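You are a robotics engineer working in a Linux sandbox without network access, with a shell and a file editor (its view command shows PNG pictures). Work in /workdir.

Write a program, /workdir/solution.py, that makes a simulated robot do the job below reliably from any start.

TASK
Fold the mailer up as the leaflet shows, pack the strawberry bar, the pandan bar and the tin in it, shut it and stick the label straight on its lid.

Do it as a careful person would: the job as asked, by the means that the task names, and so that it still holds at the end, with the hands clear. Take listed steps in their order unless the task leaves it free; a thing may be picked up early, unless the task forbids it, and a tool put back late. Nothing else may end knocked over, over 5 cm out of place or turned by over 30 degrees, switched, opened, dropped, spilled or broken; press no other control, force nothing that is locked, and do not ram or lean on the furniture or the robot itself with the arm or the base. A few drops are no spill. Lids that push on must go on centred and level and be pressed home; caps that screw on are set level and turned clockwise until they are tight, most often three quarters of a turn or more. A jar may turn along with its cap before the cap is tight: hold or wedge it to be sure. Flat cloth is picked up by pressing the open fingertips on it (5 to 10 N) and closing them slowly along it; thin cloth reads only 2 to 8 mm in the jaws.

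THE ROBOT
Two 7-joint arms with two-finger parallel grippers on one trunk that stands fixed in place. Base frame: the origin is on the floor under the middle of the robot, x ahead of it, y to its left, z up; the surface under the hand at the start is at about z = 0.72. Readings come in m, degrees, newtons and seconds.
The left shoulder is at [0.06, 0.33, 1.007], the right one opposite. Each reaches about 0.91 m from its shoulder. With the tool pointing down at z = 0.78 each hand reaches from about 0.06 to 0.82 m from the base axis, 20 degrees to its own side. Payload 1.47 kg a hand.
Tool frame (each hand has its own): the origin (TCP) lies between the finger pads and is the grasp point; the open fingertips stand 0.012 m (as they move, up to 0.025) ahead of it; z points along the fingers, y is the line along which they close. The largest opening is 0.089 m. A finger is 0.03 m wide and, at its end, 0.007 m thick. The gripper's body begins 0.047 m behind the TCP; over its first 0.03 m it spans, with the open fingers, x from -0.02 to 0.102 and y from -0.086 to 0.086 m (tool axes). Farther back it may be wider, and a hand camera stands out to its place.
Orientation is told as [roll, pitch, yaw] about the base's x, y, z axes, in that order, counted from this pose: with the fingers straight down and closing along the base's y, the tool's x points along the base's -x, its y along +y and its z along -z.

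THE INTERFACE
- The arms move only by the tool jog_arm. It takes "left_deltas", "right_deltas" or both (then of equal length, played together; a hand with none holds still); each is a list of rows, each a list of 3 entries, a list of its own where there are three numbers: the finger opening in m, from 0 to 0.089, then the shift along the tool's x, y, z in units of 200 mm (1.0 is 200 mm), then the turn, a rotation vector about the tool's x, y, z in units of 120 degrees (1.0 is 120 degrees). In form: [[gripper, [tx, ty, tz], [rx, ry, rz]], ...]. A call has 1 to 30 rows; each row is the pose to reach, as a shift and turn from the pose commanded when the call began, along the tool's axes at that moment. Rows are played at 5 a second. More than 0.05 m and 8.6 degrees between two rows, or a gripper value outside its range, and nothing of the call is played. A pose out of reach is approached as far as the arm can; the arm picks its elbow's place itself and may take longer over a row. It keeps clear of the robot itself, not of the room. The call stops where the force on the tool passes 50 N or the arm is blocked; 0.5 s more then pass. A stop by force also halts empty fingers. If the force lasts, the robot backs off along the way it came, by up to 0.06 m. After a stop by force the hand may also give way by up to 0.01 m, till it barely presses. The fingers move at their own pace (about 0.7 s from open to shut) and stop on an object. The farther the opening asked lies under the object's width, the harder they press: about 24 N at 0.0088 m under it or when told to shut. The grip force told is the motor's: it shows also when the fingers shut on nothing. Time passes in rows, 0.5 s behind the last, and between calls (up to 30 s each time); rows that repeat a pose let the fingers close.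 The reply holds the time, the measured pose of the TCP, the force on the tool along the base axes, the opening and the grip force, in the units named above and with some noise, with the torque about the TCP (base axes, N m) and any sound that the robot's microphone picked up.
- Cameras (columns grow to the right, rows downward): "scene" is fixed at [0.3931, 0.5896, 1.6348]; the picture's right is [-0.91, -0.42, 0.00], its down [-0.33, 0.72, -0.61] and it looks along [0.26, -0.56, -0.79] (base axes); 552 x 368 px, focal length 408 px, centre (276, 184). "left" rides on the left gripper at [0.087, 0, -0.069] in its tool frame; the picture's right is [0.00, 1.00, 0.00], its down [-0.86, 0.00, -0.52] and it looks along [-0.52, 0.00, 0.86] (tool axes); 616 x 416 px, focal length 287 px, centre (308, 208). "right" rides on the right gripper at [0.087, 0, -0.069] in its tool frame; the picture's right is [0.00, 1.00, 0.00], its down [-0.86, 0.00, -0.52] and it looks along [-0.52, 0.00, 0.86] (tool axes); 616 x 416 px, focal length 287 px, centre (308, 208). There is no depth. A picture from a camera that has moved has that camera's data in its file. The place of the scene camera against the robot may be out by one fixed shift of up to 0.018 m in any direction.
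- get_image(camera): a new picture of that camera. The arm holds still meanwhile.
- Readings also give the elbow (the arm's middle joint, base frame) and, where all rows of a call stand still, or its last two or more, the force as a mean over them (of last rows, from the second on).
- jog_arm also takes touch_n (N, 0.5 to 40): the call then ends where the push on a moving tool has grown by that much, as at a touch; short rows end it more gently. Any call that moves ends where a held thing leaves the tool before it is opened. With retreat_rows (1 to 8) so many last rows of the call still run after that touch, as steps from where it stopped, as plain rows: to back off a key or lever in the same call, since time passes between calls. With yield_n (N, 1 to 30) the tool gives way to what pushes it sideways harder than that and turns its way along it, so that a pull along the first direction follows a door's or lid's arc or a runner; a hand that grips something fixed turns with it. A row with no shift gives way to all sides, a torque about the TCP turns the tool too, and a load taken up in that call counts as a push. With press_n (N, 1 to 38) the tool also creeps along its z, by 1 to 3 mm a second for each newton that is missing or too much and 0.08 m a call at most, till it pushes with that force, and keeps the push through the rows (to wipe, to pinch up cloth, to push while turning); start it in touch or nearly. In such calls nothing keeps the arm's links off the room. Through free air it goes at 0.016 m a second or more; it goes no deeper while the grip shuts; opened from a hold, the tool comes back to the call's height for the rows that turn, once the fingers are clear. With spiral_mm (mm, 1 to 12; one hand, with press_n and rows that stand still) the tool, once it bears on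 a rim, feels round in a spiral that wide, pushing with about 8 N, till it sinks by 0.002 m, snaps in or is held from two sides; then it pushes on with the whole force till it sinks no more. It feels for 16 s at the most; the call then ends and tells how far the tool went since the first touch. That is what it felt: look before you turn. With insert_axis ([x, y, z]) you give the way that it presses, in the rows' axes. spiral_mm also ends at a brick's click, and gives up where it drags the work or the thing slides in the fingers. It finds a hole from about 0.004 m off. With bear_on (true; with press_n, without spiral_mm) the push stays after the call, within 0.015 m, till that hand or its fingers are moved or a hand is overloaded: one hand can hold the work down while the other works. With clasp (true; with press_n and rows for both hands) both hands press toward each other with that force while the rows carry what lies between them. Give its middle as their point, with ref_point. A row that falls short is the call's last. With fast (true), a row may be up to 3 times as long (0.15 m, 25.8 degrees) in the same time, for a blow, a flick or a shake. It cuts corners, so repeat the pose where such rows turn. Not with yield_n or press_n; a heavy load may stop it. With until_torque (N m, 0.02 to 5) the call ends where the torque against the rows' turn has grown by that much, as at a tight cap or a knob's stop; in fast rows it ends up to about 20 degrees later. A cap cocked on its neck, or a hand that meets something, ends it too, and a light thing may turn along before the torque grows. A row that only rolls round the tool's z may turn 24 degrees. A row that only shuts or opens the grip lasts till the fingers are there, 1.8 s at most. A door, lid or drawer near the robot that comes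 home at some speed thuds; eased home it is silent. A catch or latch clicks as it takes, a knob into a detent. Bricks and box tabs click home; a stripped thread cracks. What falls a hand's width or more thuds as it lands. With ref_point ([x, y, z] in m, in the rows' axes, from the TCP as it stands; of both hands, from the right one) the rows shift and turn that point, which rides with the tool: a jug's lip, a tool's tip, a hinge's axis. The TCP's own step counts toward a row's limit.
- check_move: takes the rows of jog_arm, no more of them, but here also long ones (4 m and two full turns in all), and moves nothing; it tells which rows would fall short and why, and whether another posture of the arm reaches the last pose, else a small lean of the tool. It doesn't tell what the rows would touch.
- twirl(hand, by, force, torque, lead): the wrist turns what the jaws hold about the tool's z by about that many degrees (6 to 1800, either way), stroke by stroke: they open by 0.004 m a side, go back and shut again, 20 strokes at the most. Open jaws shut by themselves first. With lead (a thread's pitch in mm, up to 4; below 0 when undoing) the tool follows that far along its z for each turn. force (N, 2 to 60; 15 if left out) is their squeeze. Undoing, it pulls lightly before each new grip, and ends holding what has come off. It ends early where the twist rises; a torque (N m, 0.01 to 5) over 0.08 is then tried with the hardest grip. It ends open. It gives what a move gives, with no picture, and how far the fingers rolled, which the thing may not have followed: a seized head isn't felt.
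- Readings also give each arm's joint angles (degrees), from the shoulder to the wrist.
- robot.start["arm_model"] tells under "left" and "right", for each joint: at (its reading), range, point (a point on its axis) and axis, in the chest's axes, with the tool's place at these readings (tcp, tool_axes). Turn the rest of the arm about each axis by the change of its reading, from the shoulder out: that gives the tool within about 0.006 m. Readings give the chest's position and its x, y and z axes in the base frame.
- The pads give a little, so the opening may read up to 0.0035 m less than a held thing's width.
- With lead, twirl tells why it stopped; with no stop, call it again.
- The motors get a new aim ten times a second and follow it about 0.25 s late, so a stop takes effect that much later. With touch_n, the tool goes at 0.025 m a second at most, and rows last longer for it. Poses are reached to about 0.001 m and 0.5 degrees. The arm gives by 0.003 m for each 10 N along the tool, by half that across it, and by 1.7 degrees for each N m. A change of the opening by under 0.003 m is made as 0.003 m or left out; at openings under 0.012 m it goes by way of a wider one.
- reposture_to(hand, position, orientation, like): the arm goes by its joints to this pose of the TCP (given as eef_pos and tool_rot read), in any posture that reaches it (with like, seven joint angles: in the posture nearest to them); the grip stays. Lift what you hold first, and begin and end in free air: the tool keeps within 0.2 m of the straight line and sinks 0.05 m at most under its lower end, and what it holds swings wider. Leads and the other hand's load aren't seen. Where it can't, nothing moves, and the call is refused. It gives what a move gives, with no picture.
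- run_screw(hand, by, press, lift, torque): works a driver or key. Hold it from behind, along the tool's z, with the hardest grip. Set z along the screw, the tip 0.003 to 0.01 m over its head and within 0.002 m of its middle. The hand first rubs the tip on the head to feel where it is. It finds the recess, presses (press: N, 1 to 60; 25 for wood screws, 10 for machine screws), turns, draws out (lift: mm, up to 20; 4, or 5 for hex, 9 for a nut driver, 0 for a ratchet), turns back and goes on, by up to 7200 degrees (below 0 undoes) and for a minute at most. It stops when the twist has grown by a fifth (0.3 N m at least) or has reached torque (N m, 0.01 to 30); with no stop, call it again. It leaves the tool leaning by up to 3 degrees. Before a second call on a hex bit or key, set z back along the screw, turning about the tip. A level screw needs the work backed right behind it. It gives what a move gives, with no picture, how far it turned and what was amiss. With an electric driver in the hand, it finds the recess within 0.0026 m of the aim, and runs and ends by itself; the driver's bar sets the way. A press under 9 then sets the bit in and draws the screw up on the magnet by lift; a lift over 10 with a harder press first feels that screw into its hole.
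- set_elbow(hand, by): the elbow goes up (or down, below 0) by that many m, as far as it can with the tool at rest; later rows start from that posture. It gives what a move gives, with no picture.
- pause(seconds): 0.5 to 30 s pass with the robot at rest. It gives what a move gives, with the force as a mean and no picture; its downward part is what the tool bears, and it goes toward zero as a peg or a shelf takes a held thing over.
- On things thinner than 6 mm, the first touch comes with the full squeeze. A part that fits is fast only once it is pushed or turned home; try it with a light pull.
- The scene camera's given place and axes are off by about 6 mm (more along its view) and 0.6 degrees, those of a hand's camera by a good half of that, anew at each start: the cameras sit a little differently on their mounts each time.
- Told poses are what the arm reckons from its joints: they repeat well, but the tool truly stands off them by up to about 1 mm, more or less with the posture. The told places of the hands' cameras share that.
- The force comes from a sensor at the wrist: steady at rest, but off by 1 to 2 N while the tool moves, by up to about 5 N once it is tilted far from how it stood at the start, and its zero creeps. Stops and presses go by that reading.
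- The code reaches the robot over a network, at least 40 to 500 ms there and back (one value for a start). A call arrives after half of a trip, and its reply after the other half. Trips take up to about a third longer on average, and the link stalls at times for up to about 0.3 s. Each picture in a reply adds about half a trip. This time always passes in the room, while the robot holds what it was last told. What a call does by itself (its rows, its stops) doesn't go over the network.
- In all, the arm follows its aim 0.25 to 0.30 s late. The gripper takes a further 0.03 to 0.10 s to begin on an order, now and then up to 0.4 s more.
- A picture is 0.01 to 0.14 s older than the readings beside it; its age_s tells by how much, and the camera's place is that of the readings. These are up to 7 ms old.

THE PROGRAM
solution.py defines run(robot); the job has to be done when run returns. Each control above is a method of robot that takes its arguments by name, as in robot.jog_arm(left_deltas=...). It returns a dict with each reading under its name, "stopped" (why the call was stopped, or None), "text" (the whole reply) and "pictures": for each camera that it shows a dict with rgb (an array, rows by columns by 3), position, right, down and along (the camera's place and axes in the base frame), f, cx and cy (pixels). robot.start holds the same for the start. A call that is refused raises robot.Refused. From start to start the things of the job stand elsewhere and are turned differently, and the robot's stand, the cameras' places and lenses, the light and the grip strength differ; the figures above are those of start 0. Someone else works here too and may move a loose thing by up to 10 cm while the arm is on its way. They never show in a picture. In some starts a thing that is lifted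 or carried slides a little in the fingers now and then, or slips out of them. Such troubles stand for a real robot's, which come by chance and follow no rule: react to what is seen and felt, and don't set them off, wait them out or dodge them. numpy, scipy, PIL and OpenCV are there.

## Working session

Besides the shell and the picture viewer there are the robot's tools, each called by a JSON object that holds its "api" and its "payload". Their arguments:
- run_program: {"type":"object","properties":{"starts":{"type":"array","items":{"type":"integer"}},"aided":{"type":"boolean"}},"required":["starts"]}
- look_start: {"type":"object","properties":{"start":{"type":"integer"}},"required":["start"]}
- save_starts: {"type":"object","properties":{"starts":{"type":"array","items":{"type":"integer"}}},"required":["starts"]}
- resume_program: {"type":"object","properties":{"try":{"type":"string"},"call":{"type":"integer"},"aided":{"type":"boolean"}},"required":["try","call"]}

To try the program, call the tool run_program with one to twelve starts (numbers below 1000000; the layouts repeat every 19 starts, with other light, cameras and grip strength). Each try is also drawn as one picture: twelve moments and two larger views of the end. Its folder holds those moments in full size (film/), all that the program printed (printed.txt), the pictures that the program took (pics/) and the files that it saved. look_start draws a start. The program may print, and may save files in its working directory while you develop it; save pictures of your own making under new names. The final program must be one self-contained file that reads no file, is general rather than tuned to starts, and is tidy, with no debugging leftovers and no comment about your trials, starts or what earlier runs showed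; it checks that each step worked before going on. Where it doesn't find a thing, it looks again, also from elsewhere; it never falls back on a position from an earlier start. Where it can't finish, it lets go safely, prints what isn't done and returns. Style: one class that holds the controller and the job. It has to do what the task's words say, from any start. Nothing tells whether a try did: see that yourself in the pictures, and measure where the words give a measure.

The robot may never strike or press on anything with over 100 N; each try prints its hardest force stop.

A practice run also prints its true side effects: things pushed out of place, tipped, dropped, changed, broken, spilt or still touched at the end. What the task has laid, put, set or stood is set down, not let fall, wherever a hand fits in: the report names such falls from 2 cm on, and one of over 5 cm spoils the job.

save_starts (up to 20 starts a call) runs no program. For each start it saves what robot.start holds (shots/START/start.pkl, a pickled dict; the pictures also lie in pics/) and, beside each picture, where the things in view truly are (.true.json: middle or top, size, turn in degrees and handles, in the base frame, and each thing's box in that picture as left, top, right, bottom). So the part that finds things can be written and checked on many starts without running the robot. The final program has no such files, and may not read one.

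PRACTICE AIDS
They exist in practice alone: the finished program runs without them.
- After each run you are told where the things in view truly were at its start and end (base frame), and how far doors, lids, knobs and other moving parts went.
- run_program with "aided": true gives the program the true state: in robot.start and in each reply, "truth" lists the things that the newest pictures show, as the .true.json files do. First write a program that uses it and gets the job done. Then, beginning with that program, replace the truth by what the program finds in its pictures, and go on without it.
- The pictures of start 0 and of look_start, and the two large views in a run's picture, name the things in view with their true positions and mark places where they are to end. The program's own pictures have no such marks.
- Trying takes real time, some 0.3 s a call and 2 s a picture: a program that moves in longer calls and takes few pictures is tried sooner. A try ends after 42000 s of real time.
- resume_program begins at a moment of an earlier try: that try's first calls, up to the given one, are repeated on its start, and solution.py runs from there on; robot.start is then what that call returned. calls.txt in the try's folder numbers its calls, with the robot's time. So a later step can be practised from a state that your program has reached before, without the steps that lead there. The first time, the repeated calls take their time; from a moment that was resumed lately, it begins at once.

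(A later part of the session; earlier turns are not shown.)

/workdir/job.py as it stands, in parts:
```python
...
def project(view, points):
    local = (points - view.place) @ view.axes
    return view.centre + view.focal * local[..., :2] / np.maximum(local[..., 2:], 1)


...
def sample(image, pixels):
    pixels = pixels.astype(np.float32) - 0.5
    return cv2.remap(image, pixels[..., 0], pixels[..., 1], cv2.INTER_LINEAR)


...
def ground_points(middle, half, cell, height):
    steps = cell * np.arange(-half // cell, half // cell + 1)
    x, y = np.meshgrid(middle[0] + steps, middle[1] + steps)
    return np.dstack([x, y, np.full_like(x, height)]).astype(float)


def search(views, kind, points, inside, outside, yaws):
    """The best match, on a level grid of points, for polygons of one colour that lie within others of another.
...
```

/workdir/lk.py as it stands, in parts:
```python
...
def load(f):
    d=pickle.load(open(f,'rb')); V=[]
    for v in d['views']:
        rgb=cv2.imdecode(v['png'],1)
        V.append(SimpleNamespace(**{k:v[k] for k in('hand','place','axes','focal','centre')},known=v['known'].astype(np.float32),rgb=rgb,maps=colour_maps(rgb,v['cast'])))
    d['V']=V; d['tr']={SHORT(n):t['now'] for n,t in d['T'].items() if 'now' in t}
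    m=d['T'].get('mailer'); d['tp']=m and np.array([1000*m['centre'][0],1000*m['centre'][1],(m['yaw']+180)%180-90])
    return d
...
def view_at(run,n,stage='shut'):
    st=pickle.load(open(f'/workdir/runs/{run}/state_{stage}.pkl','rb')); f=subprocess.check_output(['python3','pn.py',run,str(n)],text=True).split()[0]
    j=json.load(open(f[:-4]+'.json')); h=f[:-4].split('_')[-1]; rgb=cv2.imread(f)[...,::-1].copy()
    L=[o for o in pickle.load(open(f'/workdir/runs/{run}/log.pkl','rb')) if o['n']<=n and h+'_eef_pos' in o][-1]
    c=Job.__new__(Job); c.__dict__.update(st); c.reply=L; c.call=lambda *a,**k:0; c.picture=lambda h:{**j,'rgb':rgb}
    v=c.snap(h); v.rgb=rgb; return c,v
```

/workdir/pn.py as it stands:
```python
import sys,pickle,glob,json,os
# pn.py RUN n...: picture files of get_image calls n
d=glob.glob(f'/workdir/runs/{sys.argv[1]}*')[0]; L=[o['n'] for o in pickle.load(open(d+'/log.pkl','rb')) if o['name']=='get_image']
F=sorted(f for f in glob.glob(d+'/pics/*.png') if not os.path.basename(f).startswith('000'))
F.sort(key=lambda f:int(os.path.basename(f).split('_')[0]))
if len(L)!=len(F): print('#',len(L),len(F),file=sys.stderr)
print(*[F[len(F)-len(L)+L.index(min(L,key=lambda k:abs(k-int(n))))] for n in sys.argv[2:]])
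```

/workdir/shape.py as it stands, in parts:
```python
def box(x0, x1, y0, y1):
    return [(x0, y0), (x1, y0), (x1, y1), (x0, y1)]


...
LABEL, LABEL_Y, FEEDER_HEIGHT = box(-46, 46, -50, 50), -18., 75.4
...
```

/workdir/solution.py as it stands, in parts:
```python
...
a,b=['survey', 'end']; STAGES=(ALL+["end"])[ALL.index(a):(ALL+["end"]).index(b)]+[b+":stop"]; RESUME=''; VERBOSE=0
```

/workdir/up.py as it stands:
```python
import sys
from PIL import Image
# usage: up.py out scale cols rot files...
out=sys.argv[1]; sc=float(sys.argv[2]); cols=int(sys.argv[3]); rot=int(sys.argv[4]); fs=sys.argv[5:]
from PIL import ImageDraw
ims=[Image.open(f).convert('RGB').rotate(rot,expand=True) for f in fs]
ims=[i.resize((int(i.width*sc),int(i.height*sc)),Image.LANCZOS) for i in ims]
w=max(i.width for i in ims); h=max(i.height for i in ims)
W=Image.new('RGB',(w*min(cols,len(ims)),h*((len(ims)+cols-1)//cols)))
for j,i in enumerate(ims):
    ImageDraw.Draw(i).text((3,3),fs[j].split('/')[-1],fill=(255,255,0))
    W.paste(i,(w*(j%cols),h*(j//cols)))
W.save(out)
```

```bash
cd /workdir && head -12 runs/075_start86/trace.txt; ls runs/075_start86/pics | head -30; ls runs/075_start86/pics | tail -8; cat eye.py; cat lk.py; cat dev.py; cat st.py
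```

```text
== survey @0 t=0
40 survey 0.92 0.96 [503.8 124.7   2.3   0.7   2.3  -1.8   0.3  -0.    0.   -0.5   3.1   0.1
   0.2  -0.4  -0.1]
40 edge 334 board [ 659. -185.   80.] 0.73
40 label [367.7 510.4  44.9] 0.61 0.07 err [-306.3  146.4   22.9]
== back @40 t=58
40 room back 1 [504. 125.   2.] -> [402.  46.  12.] cost 0.9
51 dragged: F 6.5 4.9 18.2 g 0/22 |  | 408 48 2 -78.0 t0
look@60 s0.91 err [ 0.1  0.6 -0.2] 
60 room back 1 [405.  48.  12.] -> [405.  48.  12.] cost 0.0
73 edge [-1.1 -0.4  0.4]: F 9.4 6.0 3.2 g 89/0 | 
75 scooped: F 5.1 3.5 -0.1 g 89/1 | 
000_left.json
000_left.png
000_right.json
000_right.png
000_scene.json
000_scene.png
010_left.json
010_left.png
014_left.json
014_left.png
017_left.json
017_left.png
021_left.json
021_left.png
024_left.json
024_left.png
032_right.json
032_right.png
036_right.json
036_right.png
039_right.json
039_right.png
043_right.json
043_right.png
046_right.json
046_right.png
072_left.json
072_left.png
076_right.json
076_right.png
661_left.json
661_left.png
666_scene.json
666_scene.png
673_left.json
673_left.png
677_left.json
677_left.png


# ---- pictures

def log_colours(rgb):
    """Per pixel: log of red over green, log of green over blue, and the lightness."""
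    logs = np.log(cv2.GaussianBlur(rgb.astype(np.float32), (0, 0), 0.6) + 4)
    return logs[..., 0] - logs[..., 1], logs[..., 1] - logs[..., 2], np.exp(logs.mean(2))


def colour_cast(rgb):
    """The tint of the white table, which is the brightest large thing in view."""
    red, yellow, light = log_colours(rgb)
    bright = (light > np.percentile(light, 80)) & (rgb.max(2) < 250)
    return np.median(red[bright]), np.median(yellow[bright])


def ramp(value, low, high):
    return np.clip((value - low) / (high - low), 0, 1)


def filled(image):
    """A colour map without the holes that glare and print leave in it."""
    mask = cv2.morphologyEx((image > 0.5).astype(np.uint8), cv2.MORPH_CLOSE, np.ones((3, 3)))
    for contour in cv2.findContours(mask, cv2.RETR_EXTERNAL, cv2.CHAIN_APPROX_SIMPLE)[0]:
        cv2.fillPoly(mask, [cv2.convexHull(contour) if np.ptp(contour, axis=0).max() < 130 else contour], 1)
    return np.maximum(image, cv2.erode(mask, np.ones((3, 3))))


def colour_maps(rgb, cast):
    """How much each pixel looks like each kind of thing, from 0 to 1."""
    red, yellow, level = log_colours(rgb)
    red, yellow, light = red - cast[0], yellow - cast[1], level / np.percentile(level, 88)
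    brown, hue = 1.53 * red + 2.53 * yellow, 0.86 * red - 0.52 * yellow
    card = ramp(brown, 0.1, 0.9) * ramp(np.abs(hue), 0.22, 0.12)
    berry = filled(ramp(hue, 0.18, 0.36) * ramp(hue * level, 4, 8))
    pandan = filled(ramp(-red, 0.1, 0.4) * ramp(-red * level, 4, 8))
    no_bar = 1 - cv2.dilate(np.maximum(berry, pandan), np.ones((5, 5)))
    return {'card': card, 'no card': 1 - card, 'light': light,
            'label': ramp(cv2.morphologyEx(light, cv2.MORPH_CLOSE, np.ones((5, 5))), 0.3, 0.9),
            'board': ramp(light, 0.72, 0.55) * ramp(light, 0.15, 0.25) * (1 - card),
            'strawberry bar': berry, 'pandan bar': pandan, 'tin': filled(ramp(brown, 0.25, 0.65) * no_bar)}


def project(view, points):
    local = (points - view.place) @ view.axes
    return view.centre + view.focal * local[..., :2] / np.maximum(local[..., 2:], 1)


def remounted(view, mount):
    """A camera's place and axes, shifted (mm) and turned (degrees) on its mount."""
    return view.place + view.axes @ mount[:3], view.axes @ turn(mount[3:], 1)


def sample(image, pixels):
    pixels = pixels.astype(np.float32) - 0.5
    return cv2.remap(image, pixels[..., 0], pixels[..., 1], cv2.INTER_LINEAR)


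def silhouette(view, solids):
    """The mask of some convex solids in a view."""
    mask = np.zeros(view.known.shape, np.uint8)
    for solid in solids:
        hull = cv2.convexHull(np.round(8 * project(view, solid) - 4).clip(-1e6, 1e6).astype(np.int32))
        cv2.fillConvexPoly(mask, hull, 1, shift=3)
    return mask.astype(np.float32)


def outline(view, solids):
    """Points along the solids' common outline: the corners they lie between, how far along, and the normals."""
    first, found = 0, []
    for solid in solids:
        pixels = project(view, solid).astype(np.float32)
        ring = cv2.convexHull(pixels, returnPoints=False)[:, 0]
        for a, b in zip(ring, np.roll(ring, -1)):
            along = pixels[b] - pixels[a]
            length = np.linalg.norm(along)
            count = min(int(length / 4), 150)
            found += [(first + a, first + b, (i + 0.5) / count, along[1] / length, -along[0] / length) for i in range(count)]
        first += len(solid)
    found = np.reshape(found, (-1, 5))
    return found[:, :2].astype(int), found[:, 2:3], found[:, 3:]


def refine(views, kind, model, start, spread, spans=(10, 6, 4, 3, 3)):
    """Fit the outline of model(values, view), a list of convex solids, to the edges of one kind of colour.

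    Gives the values and the share of the outline that then lies on an edge.
    """
    start, spread = np.array(start, float), np.array(spread, float)
    values, support = start, 0.
    for span in spans:
        rows, misses, hits = [np.diag(1 / spread)], [(start - values) / spread], []
        for view in views:
            solids = model(values, view)
            ends, part, normal = outline(view, solids)

            def pixels(solids):
                corners = np.vstack(solids)
                return project(view, corners[ends[:, 0]] * (1 - part) + corners[ends[:, 1]] * part)

            if not len(ends):
                continue
            here, steps = pixels(solids), np.arange(-span - 2, span + 2.1, 0.5)
            across = here[:, None] + normal[:, None] * steps[:, None]
            usable = (sample(view.known, across).min(1) > 0.5) & (sample(silhouette(view, solids), across[:, steps == 2])[:, 0] < 0.3)
            profile = sample(view.maps[kind], across)
            fall = np.maximum(profile[:, :-6] - profile[:, 6:], 0)
            middle = steps[3:-3]
            best = np.argmax(fall * (1 - 0.4 * np.abs(middle) / span), 1)
            peak = np.maximum(fall - 0.4 * fall[np.arange(len(best)), best, None], 0) * (np.abs(middle - middle[best, None]) < 2.1)
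            miss = peak @ middle / (peak.sum(1) + 1e-6)
            strong = usable & (fall[np.arange(len(best)), best] > 0.3)
            weight = strong / np.hypot(1, 4 * miss / span)
            slopes = [((pixels(model(values + step, view)) - here) * normal).sum(1) / 0.1 for step in 0.1 * np.eye(len(values))]
            rows.append(np.transpose(slopes) * weight[:, None])
            misses.append(miss * weight)
            hits += list((strong & (np.abs(miss) < 1.5))[usable])
        values = values + np.linalg.lstsq(np.vstack(rows), np.concatenate(misses), rcond=None)[0]
        support = np.sum(hits) / max(len(hits), 20)
    return values, support


def ground_points(middle, half, cell, height):
    steps = cell * np.arange(-half // cell, half // cell + 1)
    x, y = np.meshgrid(middle[0] + steps, middle[1] + steps)
    return np.dstack([x, y, np.full_like(x, height)]).astype(float)


def search(views, kind, points, inside, outside, yaws):
    """The best match, on a level grid of points, for polygons of one colour that lie within others of another.

    Gives (x, y, yaw) and a score that is 1 for a perfect match.
    """
    seen = sum(sample(view.known, project(view, points)) for view in views)
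    evidence = sum(sample((2 * view.maps[kind] - 1) * view.known, project(view, points)) for view in views)
    evidence /= np.maximum(seen, 1)
    cell = points[0, 1, 0] - points[0, 0, 0]
    half = int(max(np.linalg.norm(polygon, axis=1).max() for polygon in outside) / cell) + 1
    best = -1., None
    for yaw in yaws:
        masks = np.zeros((2, 2 * half + 1, 2 * half + 1), np.uint8)
        for mask, polygons in zip(masks, (inside, outside)):
            for polygon in polygons:
                corners = np.array(polygon) @ turn(Z, yaw)[:2, :2].T / cell + half
                cv2.fillPoly(mask, [np.round(8 * corners).astype(np.int32)], 1, shift=3)
        ring = masks[1] > masks[0]
        kernel = (masks[0] / masks[0].sum() - ring / ring.sum()).astype(np.float32) / 2
        score = cv2.filter2D(evidence, -1, kernel, borderType=cv2.BORDER_CONSTANT)
        if score.max() > best[0]:
            best = score.max(), np.r_[points.reshape(-1, 3)[score.argmax(), :2], yaw]
    return best[1], best[0]


def ring_score(view, points, radius):
    """For each point of a level millimetre grid, the share of a circle round it that runs along an edge."""
    image = cv2.GaussianBlur(np.log(sample(view.maps['light'], project(view, points)) + 0.08), (0, 0), 0.8)
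    down, across = np.gradient(image)
    edge = (across + 1j * down) ** 2 / (across ** 2 + down ** 2 + 1e-3)
    steps = np.arange(-radius - 5, radius + 6)
    offset = steps + 1j * steps[:, None]
    kernel = np.exp(2j * np.angle(offset) - ((np.abs(offset) - radius) / 2) ** 2)
    return sum(cv2.filter2D(part(edge), -1, part(kernel)) for part in (np.real, np.imag)) / np.abs(kernel).sum()


def measure_mailer(views, place, folds, expected, table):
    """The mailer's place and fold angles that best explain the card in the views, and the fit's support."""
    folds = {**folds, **expected}
    names = list(folds)
    start = np.r_[place, list(folds.values())]
    evidence = [(2 * view.maps['card'] - 1) * view.known for view in views]

    def model(values, _=None):
        return placed(mailer_solids(dict(zip(names, values[3:]))), values, table)

    def overlap(values):
        solids = model(values)
        covered = sum(np.vdot(silhouette(view, solids), e) for view, e in zip(views, evidence))
        return covered - 3 * np.abs(values - start)[3:].sum()

    def climb(values, free, sizes):
        best = overlap(values)
        for size in sizes:
            for step in [sign * size * (0.4 if i == 2 else 1) * unit[i] for i in free for sign in (1, -1)] * 2:
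                while (score := overlap(values + step)) > best:
                    values, best = values + step, score
        return values

    unit, worked = np.eye(len(start)), [3 + names.index(name) for name in expected]
    values = climb(start, range(3), (8, 3))
    for i in worked:
        angles = [start[i], *range(-50 if names[i - 3].endswith(('ear', 'tuck')) else 0, 131, 10)]
        values = max((values + (angle - values[i]) * unit[i] for angle in angles), key=overlap)
    values = climb(values, [0, 1, 2, *worked], (16, 6))
    values = climb(values, range(len(start)), (3,))
    values, support = refine(views, 'card', model, values, [6, 6, 4] + [2] * len(names), (8, 5, 3, 3))
    return values[:3], dict(zip(names, values[3:])), support
exec(open('/workdir/job.py').read())
import glob,pickle,sys,time
np.set_printoptions(suppress=True,linewidth=200,precision=1)
SHORT=lambda n:n.replace('mailer ','').replace(' wall','').replace('left ','L').replace('right ','R').replace(' ','').replace('backear','be').replace('frontear','fe').replace('lidwing','w').replace('wing','w').replace('outer','o').replace('inner','i').replace('flap','')
def load(f):
    d=pickle.load(open(f,'rb')); V=[]
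    for v in d['views']:
        rgb=cv2.imdecode(v['png'],1)
        V.append(SimpleNamespace(**{k:v[k] for k in('hand','place','axes','focal','centre')},known=v['known'].astype(np.float32),rgb=rgb,maps=colour_maps(rgb,v['cast'])))
    d['V']=V; d['tr']={SHORT(n):t['now'] for n,t in d['T'].items() if 'now' in t}
    m=d['T'].get('mailer'); d['tp']=m and np.array([1000*m['centre'][0],1000*m['centre'][1],(m['yaw']+180)%180-90])
    return d
def files(pat): return sorted(glob.glob(f'/workdir/runs/{pat}*/look_*.pkl'),key=lambda f:(f.split('look_')[0],int(f.split('look_')[1][:-4])))
def draw(V,place,folds,out,k=1):
    ims=[]
    for v in V:
        im=cv2.resize(v.rgb,None,fx=k,fy=k).copy()
        for s in placed(mailer_solids(folds),place,720):
            h=cv2.convexHull((8*(k*project(v,s)-.5)).astype(np.int32)); cv2.polylines(im,[h],True,(0,0,255),1,cv2.LINE_AA,3)
        ims.append(im)
    cv2.imwrite(out,np.hstack(ims)[...,::-1])
import json,subprocess
def view_at(run,n,stage='shut'):
    st=pickle.load(open(f'/workdir/runs/{run}/state_{stage}.pkl','rb')); f=subprocess.check_output(['python3','pn.py',run,str(n)],text=True).split()[0]
    j=json.load(open(f[:-4]+'.json')); h=f[:-4].split('_')[-1]; rgb=cv2.imread(f)[...,::-1].copy()
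    L=[o for o in pickle.load(open(f'/workdir/runs/{run}/log.pkl','rb')) if o['n']<=n and h+'_eef_pos' in o][-1]
    c=Job.__new__(Job); c.__dict__.update(st); c.reply=L; c.call=lambda *a,**k:0; c.picture=lambda h:{**j,'rgb':rgb}
    v=c.snap(h); v.rgb=rgb; return c,v

import pickle
np.set_printoptions(suppress=True)
SHORT=lambda n:n.replace('mailer ','').replace(' wall','').replace('left ','L').replace('right ','R').replace(' ','').replace('backear','be').replace('frontear','fe').replace('lidwing','w').replace('wing','w').replace('outer','o').replace('inner','i').replace('flap','')
class Dev(Job):
    def note(s,o,name):
        s.n+=1
        if o.get('truth'):
            s.new=set()
            for t in o['truth']: s.T[t['name']]=t; s.new.add(t['name'])
        s.log.append({k:v for k,v in o.items() if k!='pictures'}); s.log[-1].update(n=s.n,name=name)
    def call(s,name,**kw):
        try: o=getattr(s.robot,name)(**kw)
        except s.robot.Refused as e: print(f'  !{s.n} refused',kw.get('hand'),str(e)[:70]); raise
        s.note(o,name); s.reply=o
        x=[l for l in o['text'].split('\n') if l and not l.startswith(('left_','right_','chest','time_s','stops so')) and 'joints allow' not in l]
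        x=[l for l in x if not('touch_n' in kw and 'as was asked' in l) and not(name=='reposture_to' and 'went by' in l) and name!='pause']
        if x:
            s.trace.append(f'  !{s.n} '+' / '.join(x)[:200])
            if x!=['heard: click, click']: print(s.trace[-1][:130])
        return o
    def picture(s,cam):
        o=s.robot.get_image(camera=cam); s.note(o,'get_image'); s.rgb=o['pictures'][cam]['rgb']; return o['pictures'][cam]
    pic=picture
    def snap(s,h):
        v=Job.snap(s,h); v.rgb=s.rgb; return v
    def approach(s,h,path,*a,**k):
        e=Job.approach(s,h,path,*a,**k)
        if e<5 and VERBOSE: print('  ease',h,round(e))
        return e
    def true_place(s):
        m=s.T['mailer']; return np.array([1000*m['centre'][0],1000*m['centre'][1],(m['yaw']+180)%180-90])
    def move(s,*a,**k):
        try: Job.move(s,*a,**k)
        except RuntimeError: s.S('STOP',a[0],1); s.pic('scene'); raise
    def S(s,tag,h=None,loud=0):
        h=h or s.near; f=lambda v,n=1:' '.join(f'{x:.{n}f}' for x in v); t=f"{tag}: F {f(s.force(h))} g {s.opening(h):.0f}/{s.reply[h+'_finger_force']:.0f}"
        if tag.startswith(('room','survey','label')) or 'board' in tag: t=tag
        elif 'mailer' in s.T:
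            m=s.T['mailer']; c=s.axes.T@(1000*np.array(m['centre'])-s.origin)
            ang={SHORT(n):s.T[n]['now'] for n in sorted(s.new) if 'now' in s.T[n] and n.startswith('mailer')}
            t+=' | '+' '.join(f'{k}={v:.0f}' for k,v in ang.items() if abs(v-s.shown.get(k,0))>1.5); s.shown.update({k:v for k,v in ang.items() if abs(v-s.shown.get(k,0))>1.5})
            if 'mailer' in s.new and (np.abs(c[:2]).max()>2.5 or m['tilt']): t+=f" | {f(c,0)} {m['yaw']} t{m['tilt']}"
        s.trace.append(f'{s.n} {t}')
        if VERBOSE or loud: print(t)
    def report(s,views,folds,support,expected):
        tr={SHORT(n):t['now'] for n,t in s.T.items() if 'now' in t}; t=f'look@{s.n} s{support:.2f}'
        if 'mailer' in s.T: t+=f' err {(s.place-s.true_place()).round(1)}'
        t+=' '+' '.join(f"{SHORT(k)}={v:.0f}"+(f"({tr[SHORT(k)]:.0f})" if SHORT(k) in tr else '') for k,v in folds.items() if k in (expected or {}) or abs(v-tr.get(SHORT(k),v))>6)
        s.trace.append(t)
        if support<0.8 or any(folds[k]<v-8 for k,v in (expected or {}).items() if k!='lid') or 'mailer' in s.T and np.abs(s.place-s.true_place()).max()>3: print(t)
        pickle.dump(dict(views=[{**{k:getattr(v,k) for k in('hand','place','axes','focal','centre')},'known':v.known>0.5,'png':cv2.imencode('.png',v.rgb)[1],'cast':s.cast[v.hand]} for v in views],place=s.place,folds=s.folds,found=folds,expected=expected,T=dict(s.T)),open(f'look_{s.n}.pkl','wb'))
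    def report_item(s,item,place,score,support):
        t=s.T.get(item); s.S(f'spot {item[:3]} {place.round()} {score:.2f} {support:.2f}'+(f" err {(place[:2]-1000*np.array(t['centre'][:2])).round(1)}" if t else ''),'right')
    def report_label(s,place,score,support):
        t=s.T.get('label'); s.S(f'label {place.round(1)} {score:.2f} {support:.2f}'+(f" err {(place-[*(1000*np.array(t['centre'][:2])),t['yaw']+90]).round(1)}" if t else ''))
    def report_slip(s,item,grip,values,support,view):
        t=s.T.get(item); x=''
        if t:
            h=s.measured('right'); c=grip[1]@h[1].T@(1000*np.array(t['centre'])-h[0])+grip[0]-[0,0,9]; x=f" true centre {c.round(1)} t{t['tilt']}"
        s.S(f'slip {values.round(1)} {support:.2f}'+x,'right',np.abs(values).max()>3)
def run(robot):
    c=Dev.__new__(Dev)
    if RESUME:
        c.__dict__.update(pickle.load(open(f'/workdir/runs/{RESUME}/state_{STAGES[0].split(":")[0]}.pkl','rb'))); c.robot=robot; c.reply={**c.last,**robot.start}
    else:
        c.n=0; c.shown={}; c.T={t['name']:t for t in robot.start.get('truth') or []}; c.new=set(c.T); c.__init__(robot)
    c.log=[]; c.trace=[]
    def wrap(name,step):
        def go():
            c.last={k:v for k,v in c.reply.items() if k!='pictures'}
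            pickle.dump({k:v for k,v in c.__dict__.items() if k not in('robot','reply','log','rgb','steps')},open(f'state_{name}.pkl','wb')); c.trace.append(f'== {name} @{c.n} t={c.reply["time_s"]:.0f}')
            if name=='shut' and 'mailer' in c.T: print(*[rel(c,n) for n in ITEMS],sep='; ')
            if name in STAGES: step()
        return go
    S={k:wrap(n,f) for n,(k,f) in zip(ALL,c.steps().items()) if n in STAGES or n+':stop' in STAGES}; c.steps=lambda:S
    try: c.do()
    finally: pickle.dump(c.log,open('log.pkl','wb')); open('trace.txt','w').write('\n'.join(c.trace)+'\n')

def rel(c,n):
    if n not in c.T: return n
    t=c.T[n]; m=c.true_place(); p=turn(Z,-m[2])@(1000*np.array(t['centre'])-[m[0],m[1],720]); return f"{n[:3]} {p.round(0).astype(int)} {(t['yaw']-m[2]+90)%180-90:.0f} t{t['tilt']}"
def rep(c,tag,f0):
    t=c.T.get('label')
    if t: c.S(f"lab {tag} g {c.opening('left'):.1f} {rel(c,'label')}",None,tag=='dabbed')
ALL='survey back front side side2 pack shut label'.split()
```

```bash
cd /workdir && python3 up.py v/a.png 0.62 3 0 runs/075_start86/pics/{000_scene,010_left,014_left,017_left,021_left,024_left,032_right,036_right,039_right}.png; grep -h " label \[" runs/07[2-5]*/trace.txt runs/06*/trace.txt | grep "^4[0-9] \|^3[0-9] " | cut -c1-80
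```

```text
39 label [562.2 351.3 -17.1] 0.75 0.68 err [ 0.2  0.3 -0.1]
39 label [564.5 363.1  16.2] 0.76 0.76 err [0.5 0.1 0.2]
39 label [590.7 379.1   6.9] 0.72 0.69 err [-0.3  1.1 -0.1]
40 label [537.5 439.6  13.3] 0.75 0.69 err [ 0.5 -0.4  0.3]
40 label [561.8 351.6 -17.2] 0.75 0.71 err [-0.2  0.6 -0.2]
40 label [563.3 362.6  16.1] 0.73 0.64 err [-0.7 -0.4  0.1]
40 label [591.  378.4   6.8] 0.70 0.77 err [-0.   0.4 -0.2]
39 label [538.2 438.7  13.2] 0.77 0.78 err [ 1.2 -1.3  0.2]
38 label [566.1 266.8 -15.4] 0.75 0.71 err [ 0.1 -0.2  0.6]
40 label [583.4 296.8  -7.2] 0.74 0.56 err [ 0.4  0.8 -0.2]
39 label [662.1 395.   -6.6] 0.70 0.76 err [0.1 1.  0.4]
40 label [367.7 510.4  44.9] 0.61 0.07 err [-306.3  146.4   22.9]
39 label [717.4 308.3 -78.3] 0.73 0.72
40 label [734.3 386.3   0.6] 0.69 0.60
39 label [715.9 312.1  11.3] 0.74 0.69
39 label [551.  342.6   1.9] 0.71 0.67
39 label [715.3 312.2  11.5] 0.74 0.76
39 label [550.7 342.6   1.8] 0.71 0.68
39 label [550.9 342.6   1.8] 0.71 0.67
40 label [733.9 385.9   1.2] 0.72 0.52
```

View /workdir/v/a.png

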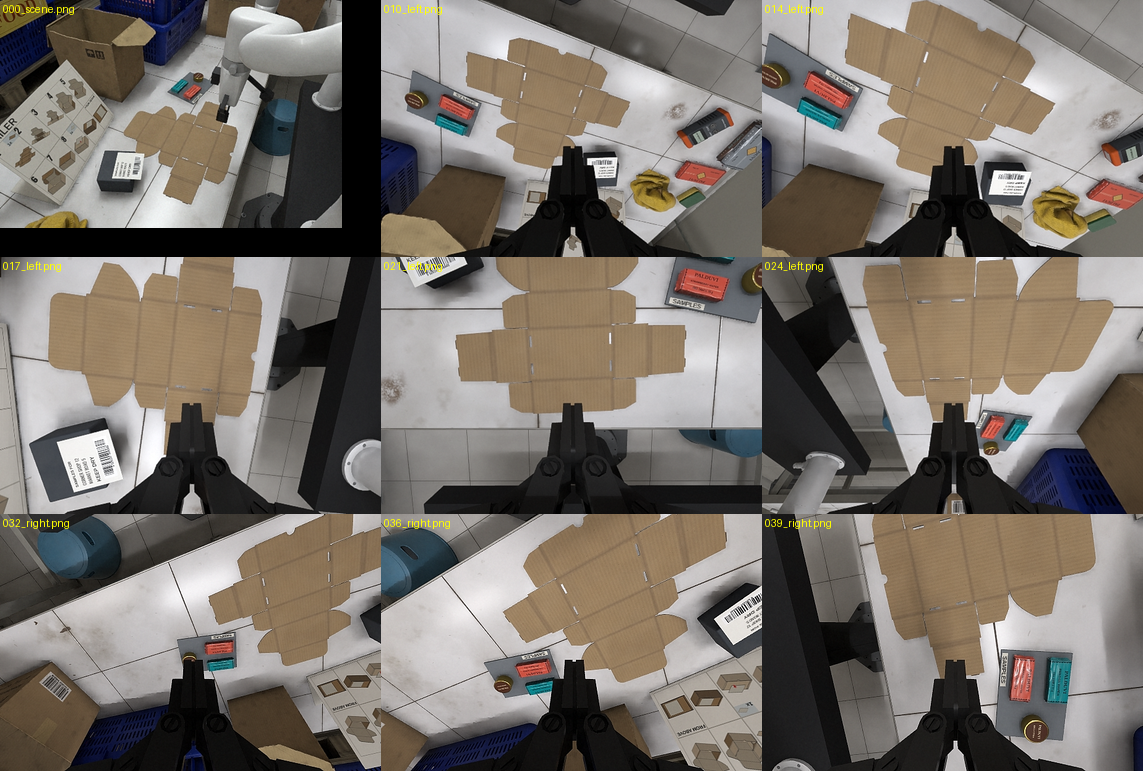

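```bash
cd /workdir && cat > t37.py <<'E'
exec(open('lk.py').read())
run=sys.argv[1]
ns=[int(f.split('/')[-1][:3]) for f in sorted(glob.glob(f'runs/{run}/pics/0[0-4]*_*.png')) if 'scene' not in f and not f.split('/')[-1].startswith('000')][:10]
V=[]
for n in ns:
    c,v=view_at(run,n,'back'); V.append(v)
h=720+FEEDER_HEIGHT
P=ground_points(c.place+[170,300,0],330,4,h)
ims=[]
for v in V:
    ims.append(sample(v.maps['label'],project(v,P))*0.8*sample(v.known,project(v,P))+0.2*sample(v.known,project(v,P)))
seen=sum(sample(v.known,project(v,P)) for v in V); ev=sum(sample((2*v.maps['label']-1)*v.known,project(v,P)) for v in V)/np.maximum(seen,1)
ims+= [ev/2+.5,seen/10]
cv2.imwrite('v/a.png',cv2.resize(255*np.vstack([np.hstack(ims[:6]),np.hstack(ims[6:])]),None,fx=1.2,fy=1.2))
fr=(box(-22, 95, -59, 59), LABEL)
print(search(V,'label',P,[LABEL],fr,range(-44,45,4)))
t=c.T['label']; tp=1000*np.array(t['centre'])
print(tp,t['yaw']+90,search(V,'label',ground_points(tp,140,4,h),[LABEL],fr,range(-44,45,4)))
E
python3 t37.py 075_start86
```

```text
(array([673.8, 368.7,  20. ]), np.float32(0.7619359))
[674. 364. 795.] 22.0 (array([674., 368.,  20.]), np.float32(0.7630154))[ WARN:0@1.942] global loadsave.cpp:1063 imwrite_ Unsupported depth image for selected encoder is fallbacked to CV_8U.
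```

View /workdir/v/a.png

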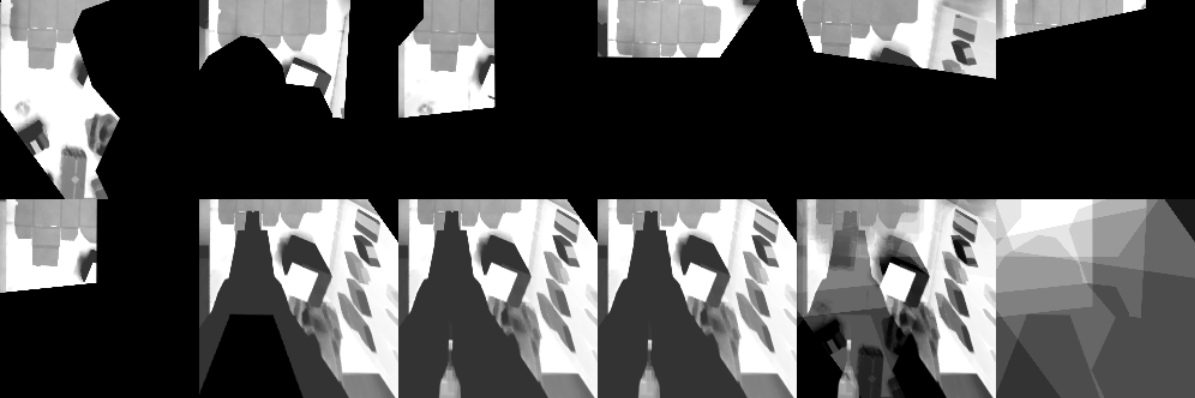

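```bash
cd /workdir && cat pn.py; cat > t37.py <<'E'
exec(open('lk.py').read())
def survey_views(run):
    L=pickle.load(open(f'runs/{run}/log.pkl','rb')); ns=[o['n'] for o in L if o['name']=='get_image'][:10]
    V=[]
    for n in ns:
        c,v=view_at(run,n,'back'); V.append(v)
    return c,V
if __name__=='__main__':
  c,V=survey_views(sys.argv[1])
  h=720+FEEDER_HEIGHT
  P=ground_points(c.place+[170,300,0],330,4,h)
  ims=[]
  for v in V:
    ims.append(sample(v.maps['label'],project(v,P))*0.8*sample(v.known,project(v,P))+0.2*sample(v.known,project(v,P)))
  seen=sum(sample(v.known,project(v,P)) for v in V); ev=sum(sample((2*v.maps['label']-1)*v.known,project(v,P)) for v in V)/np.maximum(seen,1)
  ims+= [ev/2+.5,seen/10]
  cv2.imwrite('v/a.png',cv2.resize(255*np.vstack([np.hstack(ims[:6]),np.hstack(ims[6:])]),None,fx=1.2,fy=1.2).astype(np.uint8))
  fr=(box(-22, 95, -59, 59), LABEL)
  print(search(V,'label',P,[LABEL],fr,range(-44,45,4)))
  t=c.T['label']; tp=1000*np.array(t['centre'])
  print(tp,t['yaw']+90,search(V,'label',ground_points(tp,140,4,h),[LABEL],fr,range(-44,45,4)))
E
python3 t37.py 075_start86
```

```text
import sys,pickle,glob,json,os
# pn.py RUN n...: picture files of get_image calls n
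d=glob.glob(f'/workdir/runs/{sys.argv[1]}*')[0]; L=[o['n'] for o in pickle.load(open(d+'/log.pkl','rb')) if o['name']=='get_image']
F=sorted(f for f in glob.glob(d+'/pics/*.png') if not os.path.basename(f).startswith('000'))
F.sort(key=lambda f:int(os.path.basename(f).split('_')[0]))
if len(L)!=len(F): print('#',len(L),len(F),file=sys.stderr)
print(*[F[len(F)-len(L)+L.index(min(L,key=lambda k:abs(k-int(n))))] for n in sys.argv[2:]])
(array([369.8, 508.7,  44. ]), np.float32(0.61241543))
[674. 364. 795.] 22.0 (array([674., 368.,  20.]), np.float32(0.5717174))
```

View /workdir/v/a.png

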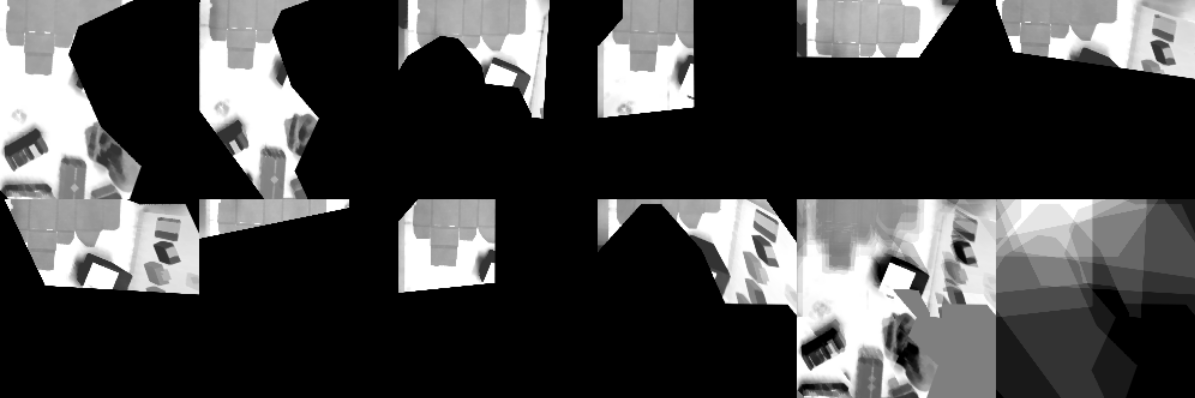

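```bash
cd /workdir && for f in runs/0[5-7]*/trace.txt; do grep -h " label \[" $f | awk -v f=$(dirname $f | cut -c6-) '{s=s" | "$1" "$0} END{}; {match($0,/\] [0-9.]+ [0-9.]+/); printf "%s:%s ", $1, substr($0,RSTART+2,RLENGTH-2)} END{if(NR>1) print f; else print ""}'; done | awk 'NF>3'; grep -h "board \[" runs/0[5-7]*/trace.txt | awk '{print $NF}' | sort | tr '\n' ' '; grep -n "stand_back" -A8 core.py see.py fold.py flow.py | grep -A9 "def stand"
```

```text
39:0.71 0.67 639:0.72 0.59 070_start46
40:0.75 0.71 648:0.77 0.84 070_start54
40:0.75 0.74 592:0.77 0.48 605:0.60 0.79 655:0.71 0.89 071_start57
38:0.71 0.67 621:0.73 0.81 634:0.64 0.69 685:0.75 0.87 071_start58
40:0.67 0.14 589:0.72 0.79 602:0.65 0.70 652:0.78 0.91 071_start59
40:0.75 0.71 691:0.74 0.83 704:0.66 0.75 754:0.78 0.87 073_start81
40:0.73 0.64 648:0.74 0.44 661:0.64 0.82 711:0.79 0.84 073_start83
40:0.70 0.77 616:0.70 0.86 629:0.64 0.75 679:0.76 0.95 073_start87
39:0.77 0.78 686:0.79 0.87 699:0.63 0.66 749:0.77 0.94 073_start89
38:0.75 0.71 619:0.74 0.84 632:0.64 1.00 682:0.78 1.00 075_start80
40:0.74 0.56 615:0.78 0.82 628:0.67 0.66 678:0.79 0.83 075_start82
39:0.70 0.76 598:0.72 0.63 612:0.60 0.69 662:0.74 0.86 075_start85
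40:0.61 0.07 602:0.55 0.05 613:0.52 0.26 617:0.52 0.24 075_start86
0.65 0.72 0.72 0.72 0.73 0.73 0.73 0.73 0.73 0.73 0.73 0.75 0.76 0.76 0.77 0.77 0.77 0.77 0.77 0.77 0.77 0.77 0.78 0.79 0.79 0.80 fold.py:210:    def stand_back(self):
fold.py-211-        """Both hands up, out to their sides and into a known posture."""
fold.py-212-        for hand in HANDS:
fold.py-213-            self.park(hand)
--
flow.py:85:        self.stand_back()
```

```bash
cd /workdir && cat fold.py
```

```text
    # ---- folding

    def scoop(self, edge, outward, aside, flip, pin, push):
        """Get the outer finger's pad behind a panel's edge while the far hand pins the floor at pin.

        One corner of the pad is pressed to the edge and rolled up with it, then the other corner is swung
        in lower down. Gives the edge's offset from where it was expected.
        """
        hand, out, lift = self.near, compass(outward), 28 * sin(14) + 0.5

        def corner(gap, height, *tilt):
            p = pose([*edge, height] + gap * out, hook_axes(outward, aside, *tilt), OPEN, (-14 * aside, OPEN / 2, 0))
            return flipped(p) if flip else p

        self.move(self.far, up(pin, 8), other=[corner(7, 10, 6, 2.5, 0)], step=45)
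        down = self.touch(hand, corner(7, -6, 6, 2.5, 0), force=2, step=2)
        height = down[0][2] - corner(7, 0, 6, 2.5, 0)[0][2]
        self.hold_down(self.far, pin, 33)
        contact, give = corner(0, height, 6, 2.5, 0), self.compliance(hand)
        aim = 2 * out - give @ (3 * Z + 2 * out)
        for _ in range(20):
            self.move(hand, shifted(contact, aim), step=3, settle=1)
            force = self.force(hand)
            missing = push + force[2] - force @ out
            if missing < 1 and force[2] > 1.5:
                break
            aim = aim - give @ (np.clip(missing, -2, 3) * (force[2] > 1.5) * out + np.clip(3 - force[2], -1, 2) * Z)
        offset = (self.actual(hand)[0] - contact[0]) @ out * out + height * Z
        self.S(f'edge {offset.round(1)}')
        by = offset - self.compliance(hand) @ (push * out)
        self.move(hand, shifted(corner(0, lift, 6, 3, 14), by), step=5, angle=4)
        self.move(hand, shifted(corner(0, lift, 0, 3.5, 14), by), shifted(corner(4, lift, -9, 5, 14), by), step=5, angle=3)
        self.S('scooped')
        return offset

    def pressed(self, path, steps, offset, outward, slant=0.):
        """A lifting path aimed into the edge, so that the pad keeps its friction hold."""
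        give, out = self.compliance(self.near), compass(outward)
        result = []
        for p, (angle, push, *_) in zip(path, steps):
            along = cos(slant) * (cos(angle) * out + sin(angle) * Z) + sin(slant) * compass(outward + 90)
            result.append(shifted(p, (offset @ along - offset[2] * along[2]) * along + offset[2] * Z - push * give @ along))
        return result

    def raise_back(self):
        self.make_room('back', 1)
        near, far = self.near, self.far
        path = [flipped(on_wing(angle, 164.8, *rest)) for angle, _, *rest in BACK_LIFT]
        first = flipped(pose([237, 97, 0], hook_axes(19.3, 1, 6, 2.5, 0), OPEN, (-14, OPEN / 2, 0)))
        pin = pose([-25, -40, 7], tool(-90, -5, -18))
        self.approach(near, [first, path[0], path[-1]], 280)
        self.approach(far, [pin])
        offset = self.scoop((230.4, 95), 19.3, 1, True, pin, 6.5)
        lift = self.pressed(path, BACK_LIFT, offset, 0, 19.3)
        self.move(near, lift[0], step=6, angle=4)
        self.move(near, *lift[1:3], step=10)
        self.move(near, *lift[3:], step=18)
        self.S('back up')
        self.move(near, *path[-2:2:-1], shifted(path[3], [16, 0, -4]), shifted(path[3], [20, 0, 100]), step=25)
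        self.let_up(far)

    def crease_back(self):
        self.make_room('back', 1)
        near, far = self.near, self.far

        def behind(angle, radius, depth, along, *lean):
            point = [56.4 + radius * cos(angle) + 1.5 * sin(angle), along, 1.5 + radius * sin(angle) - 1.5 * cos(angle)]
            return pose(point, tool(0, *lean), 0, (-15, 0, -depth))

        path = [behind(*step) for step in BACK_CREASE]
        pin = pose([0, -205, 5], tool(0, 0, -15))
        self.approach(near, [path[0], path[5], path[8], path[-1]], 280)
        self.approach(far, [pin])
        self.move(far, up(pin, 8), other=[up(path[0], 70)], step=45)
        self.hold_down(far, pin, 32)
        self.move(near, *path[:9], step=20)
        self.move(near, *path[9:12], step=12)
        self.overbend(lambda angle: behind(angle, 62, 0, 40, 4, 6), 135)
        free = behind(84, 150, 0, 118, 10, 24)
        self.move(near, *path[11:5:-1], free, shifted(free, [15, 70, 40]), step=20)
        self.let_up(far)

    def overbend(self, at, start):
        """Press a wall far over and give the crease time to set."""
        self.move(self.near, at(start), at(146), at(155), step=6, settle=10)
        self.move(self.near, at(161), step=3, settle=10)
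        self.move(self.near, at(166), step=3, settle=18)
        self.S('166')
        self.move(self.near, at(150), at(start), step=8)

    def raise_front(self):
        self.make_room('front', 1, -1)
        near = self.near
        path = [on_front(angle, 74.6, *rest) for angle, _, *rest in FRONT_LIFT]
        first = flipped(pose([-138, 30, 0], hook_axes(180, -1, 6, 2.5, 0), OPEN, (14, OPEN / 2, 0)))
        over = [on_front(angle, 63, 0, 0, 14, 8, 22) for angle in (80, 90)]
        self.approach(near, [first, path[1], path[-1], over[-1]])
        offset = self.scoop((-131, 30), 180, -1, True, self.pin_floor(-22, -25), 7.5)
        lift = self.pressed(path, FRONT_LIFT, offset, 180)
        self.move(near, *lift[:3], step=8)
        self.move(near, *lift[3:], *over, step=7)
        self.S('front up')
        rest = [on_front(angle, 76, 12, 0, 14, 8, 22) for angle in (68, 54, 36)]
        self.move(near, over[0], *rest, shifted(rest[-1], [-14, 0, 0]), shifted(rest[-1], [-16, 0, 60]), step=12)
        self.leave_floor()

    def crease_front(self):
        self.make_room('front', 1, -1)
        near, far = self.near, self.far

        def behind(angle, radius, depth):
            point = [-56.4 - radius * cos(angle) - 1.5 * sin(angle), -40, 1.5 + radius * sin(angle) - 1.5 * cos(angle)]
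            return pose(point, tool(75, -14, 10), 0, (10, 7, -depth))

        hook = [behind(32, 86, 12)] + [behind(angle, 75, 12) for angle in (36, 50, 64)]
        over = [behind(angle, 63, 0) for angle in (78, 92, 105, 118, 130, 158)]
        pin = pose([-15, -205, 5], tool(0, 0, -18))
        self.approach(near, [hook[0], over[1], over[-1]])
        self.approach(far, [pin])
        self.move(far, up(pin, 8), other=[up(hook[0], 30)], step=45)
        self.hold_down(far, pin, 32)
        self.move(near, *hook, *over[:5], step=12)
        self.overbend(lambda angle: behind(angle, 63, 0), 135)
        self.move(near, *over[-2::-1], behind(60, 80, 12), behind(66, 170, 12), step=15)
        self.let_up(far)

    def fold_ear(self, end):
        """Sweep the ear of the back (end 1) or front (end -1) wall round, pushing low down by its foot."""
        path = [pose([end * (56.4 + 0.1 * z - radius * sin(angle)), 89.8 + radius * cos(angle), z], tool(*lean))
                for angle, radius, z, *lean in EAR_SWEEP[end]]
        start = shifted(path[0], [0, 45 * (end > 0), 20])
        self.approach(self.near, [start, path[0], *path[1::3]])
        self.move(self.near, up(start, 60), start, path[0], step=45)
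        self.move(self.near, *path[1:], step=9, settle=3)
        self.move(self.near, *path[-2:4:-1], shifted(path[5], [0, 50, 40]), step=15)
        self.S('ear rest')

    def fold_ears(self, side):
        self.make_room('side', side)
        pin = self.pin_floor()
        self.move(self.far, up(pin, 8), step=45)
        self.hold_down(self.far, pin, 22)
        self.fold_ear(1)
        self.fold_ear(-1)
        self.leave_floor()

    def pin_floor(self, y=-12, lean=-11):
        """Bring the far hand in under the standing lid, to just over the place where it is to pin the floor."""
        pin = pose([-18, y, 3 - 15 * sin(lean)], tool(180, -3, lean))
        entry = shifted(pin, [-24, 0, 90])
        self.approach(self.far, [entry, pin])
        self.move(self.far, entry, shifted(pin, [-8, 0, 55]), up(pin, 25), step=30)
        return pin

    def leave_floor(self):
        self.let_up(self.far, 25)
        here = self.aimed(self.far)
        self.move(self.far, shifted(here, [-8, -15, 55]), shifted(here, [-24, -60, 90]), shifted(here, [-20, -130, 130]))

    def fold_side(self, side):
        self.make_room('side', side)
        near, far = self.near, self.far
        path = [on_hinge(93, 90, -1, -14, angle, 155.2, *rest) for angle, _, *rest in SIDE_LIFT]
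        first = pose([-14, 255, 0], hook_axes(90, -1, 6, 2.5, 0), OPEN, (14, OPEN / 2, 0))

        def rolled(roll, reach, pitch, opening, finger):
            point = panel_point({'left outer': 90, 'left top': roll / 2, 'left inner': roll / 2}, 'left inner',
                                (-12, 175.2 + reach, 0))
            return pose(point, tool(180, 0, pitch), opening, (0, finger * opening / 2, 0))

        over = [rolled(roll, 62, pitch, 18, 1) for roll, pitch in ((5, 20), (20, 24), (35, 28), (52, 28), (65, 24), (78, 20))]
        self.approach(near, [first, path[1], path[-1], over[-1]])
        offset = self.scoop((-14, 248.5), 90, -1, False, self.pin_floor(), 4.5)
        lift = self.pressed(path, SIDE_LIFT, offset, 90)
        self.move(near, lift[0], step=6, angle=4)
        self.move(near, *lift[1:3], step=10)
        self.move(near, *lift[3:], step=12)
        self.S('side up')
        self.move(near, *over[:4], step=8)
        self.leave_floor()
        self.move(near, *over[4:], step=8)
        self.S('roll 78')
        self.move(near, rolled(88, 60, 20, 18, 1), *(rolled(88, 58, 20, g, 1) for g in (12, 6, 0)), step=5)
        self.move(near, rolled(90, 55, -10, 0, -1), step=5)
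        self.move(near, *(rolled(92, 54, -10, g, -1) for g in range(8, 81, 8)), step=6)
        self.move(near, rolled(95, 54, 12, 80, -1), step=6, angle=4)
        steps = []
        for roll in range(102, 167, 8):
            pitch, reach = np.interp(roll, (95, 140, 166), (12, 5, 0)), np.interp(roll, (95, 140), (54, 66))
            inset = 95.5 - rolled(roll, reach, 0, 0, 0)[0][1]
            steps.append(rolled(roll, reach, pitch, inset / cos(pitch), -1))
        self.move(near, *steps[:6], step=6)
        self.S('roll 142')
        self.move(near, *steps[6:], step=6)
        self.S('roll 166')
        low = pose([-12, 89.6, 12], tool(180), 6)
        self.move(near, opened(shifted(low, [0, -3, 0]), 14), opened(low, 0), step=3, settle=4)
        self.S('squeeze')
        self.move(near, low, settle=2)
        low = up(low, -4)
        for force in (20, 30, 42):
            self.bear(near, low, force * Z, leeway=4, along=np.outer(Z, Z))
        self.S(f'pushed {self.actual(near)[0][2] - 25:.1f}')
        self.move(near, self.aimed(near), settle=10)
        self.move(near, up(low, 2), step=4)
        self.move(near, opened(up(low, 2), 24), settle=1)
        self.move(near, opened(up(low, 20), 60), opened(up(low, 95), 70))

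    def stand_back(self):
        """Both hands up, out to their sides and into a known posture."""
        for hand in HANDS:
            self.park(hand)
```

```bash
cd /workdir && grep " label \[" runs/071_start59/trace.txt; python3 t37.py 071_start59
```

```text
40 label [649.3 404.5 -33.6] 0.67 0.14 err [ -2.7  -0.5 -10.6]
589 label [651.5 404.  -22.8] 0.72 0.79 err [-0.5 -1.   0.2]
602 label [451.3 -41.3  -8.5] 0.65 0.70 err [1.3 0.7 0.5]
652 label [450.6 -41.1  -7.9] 0.78 0.91 err [0.6 0.9 1.1]
(array([650.5, 405.3, -28. ]), np.float32(0.71643347))
[652. 405. 795.] -23.0 (array([652., 409., -28.]), np.float32(0.7183152))
```

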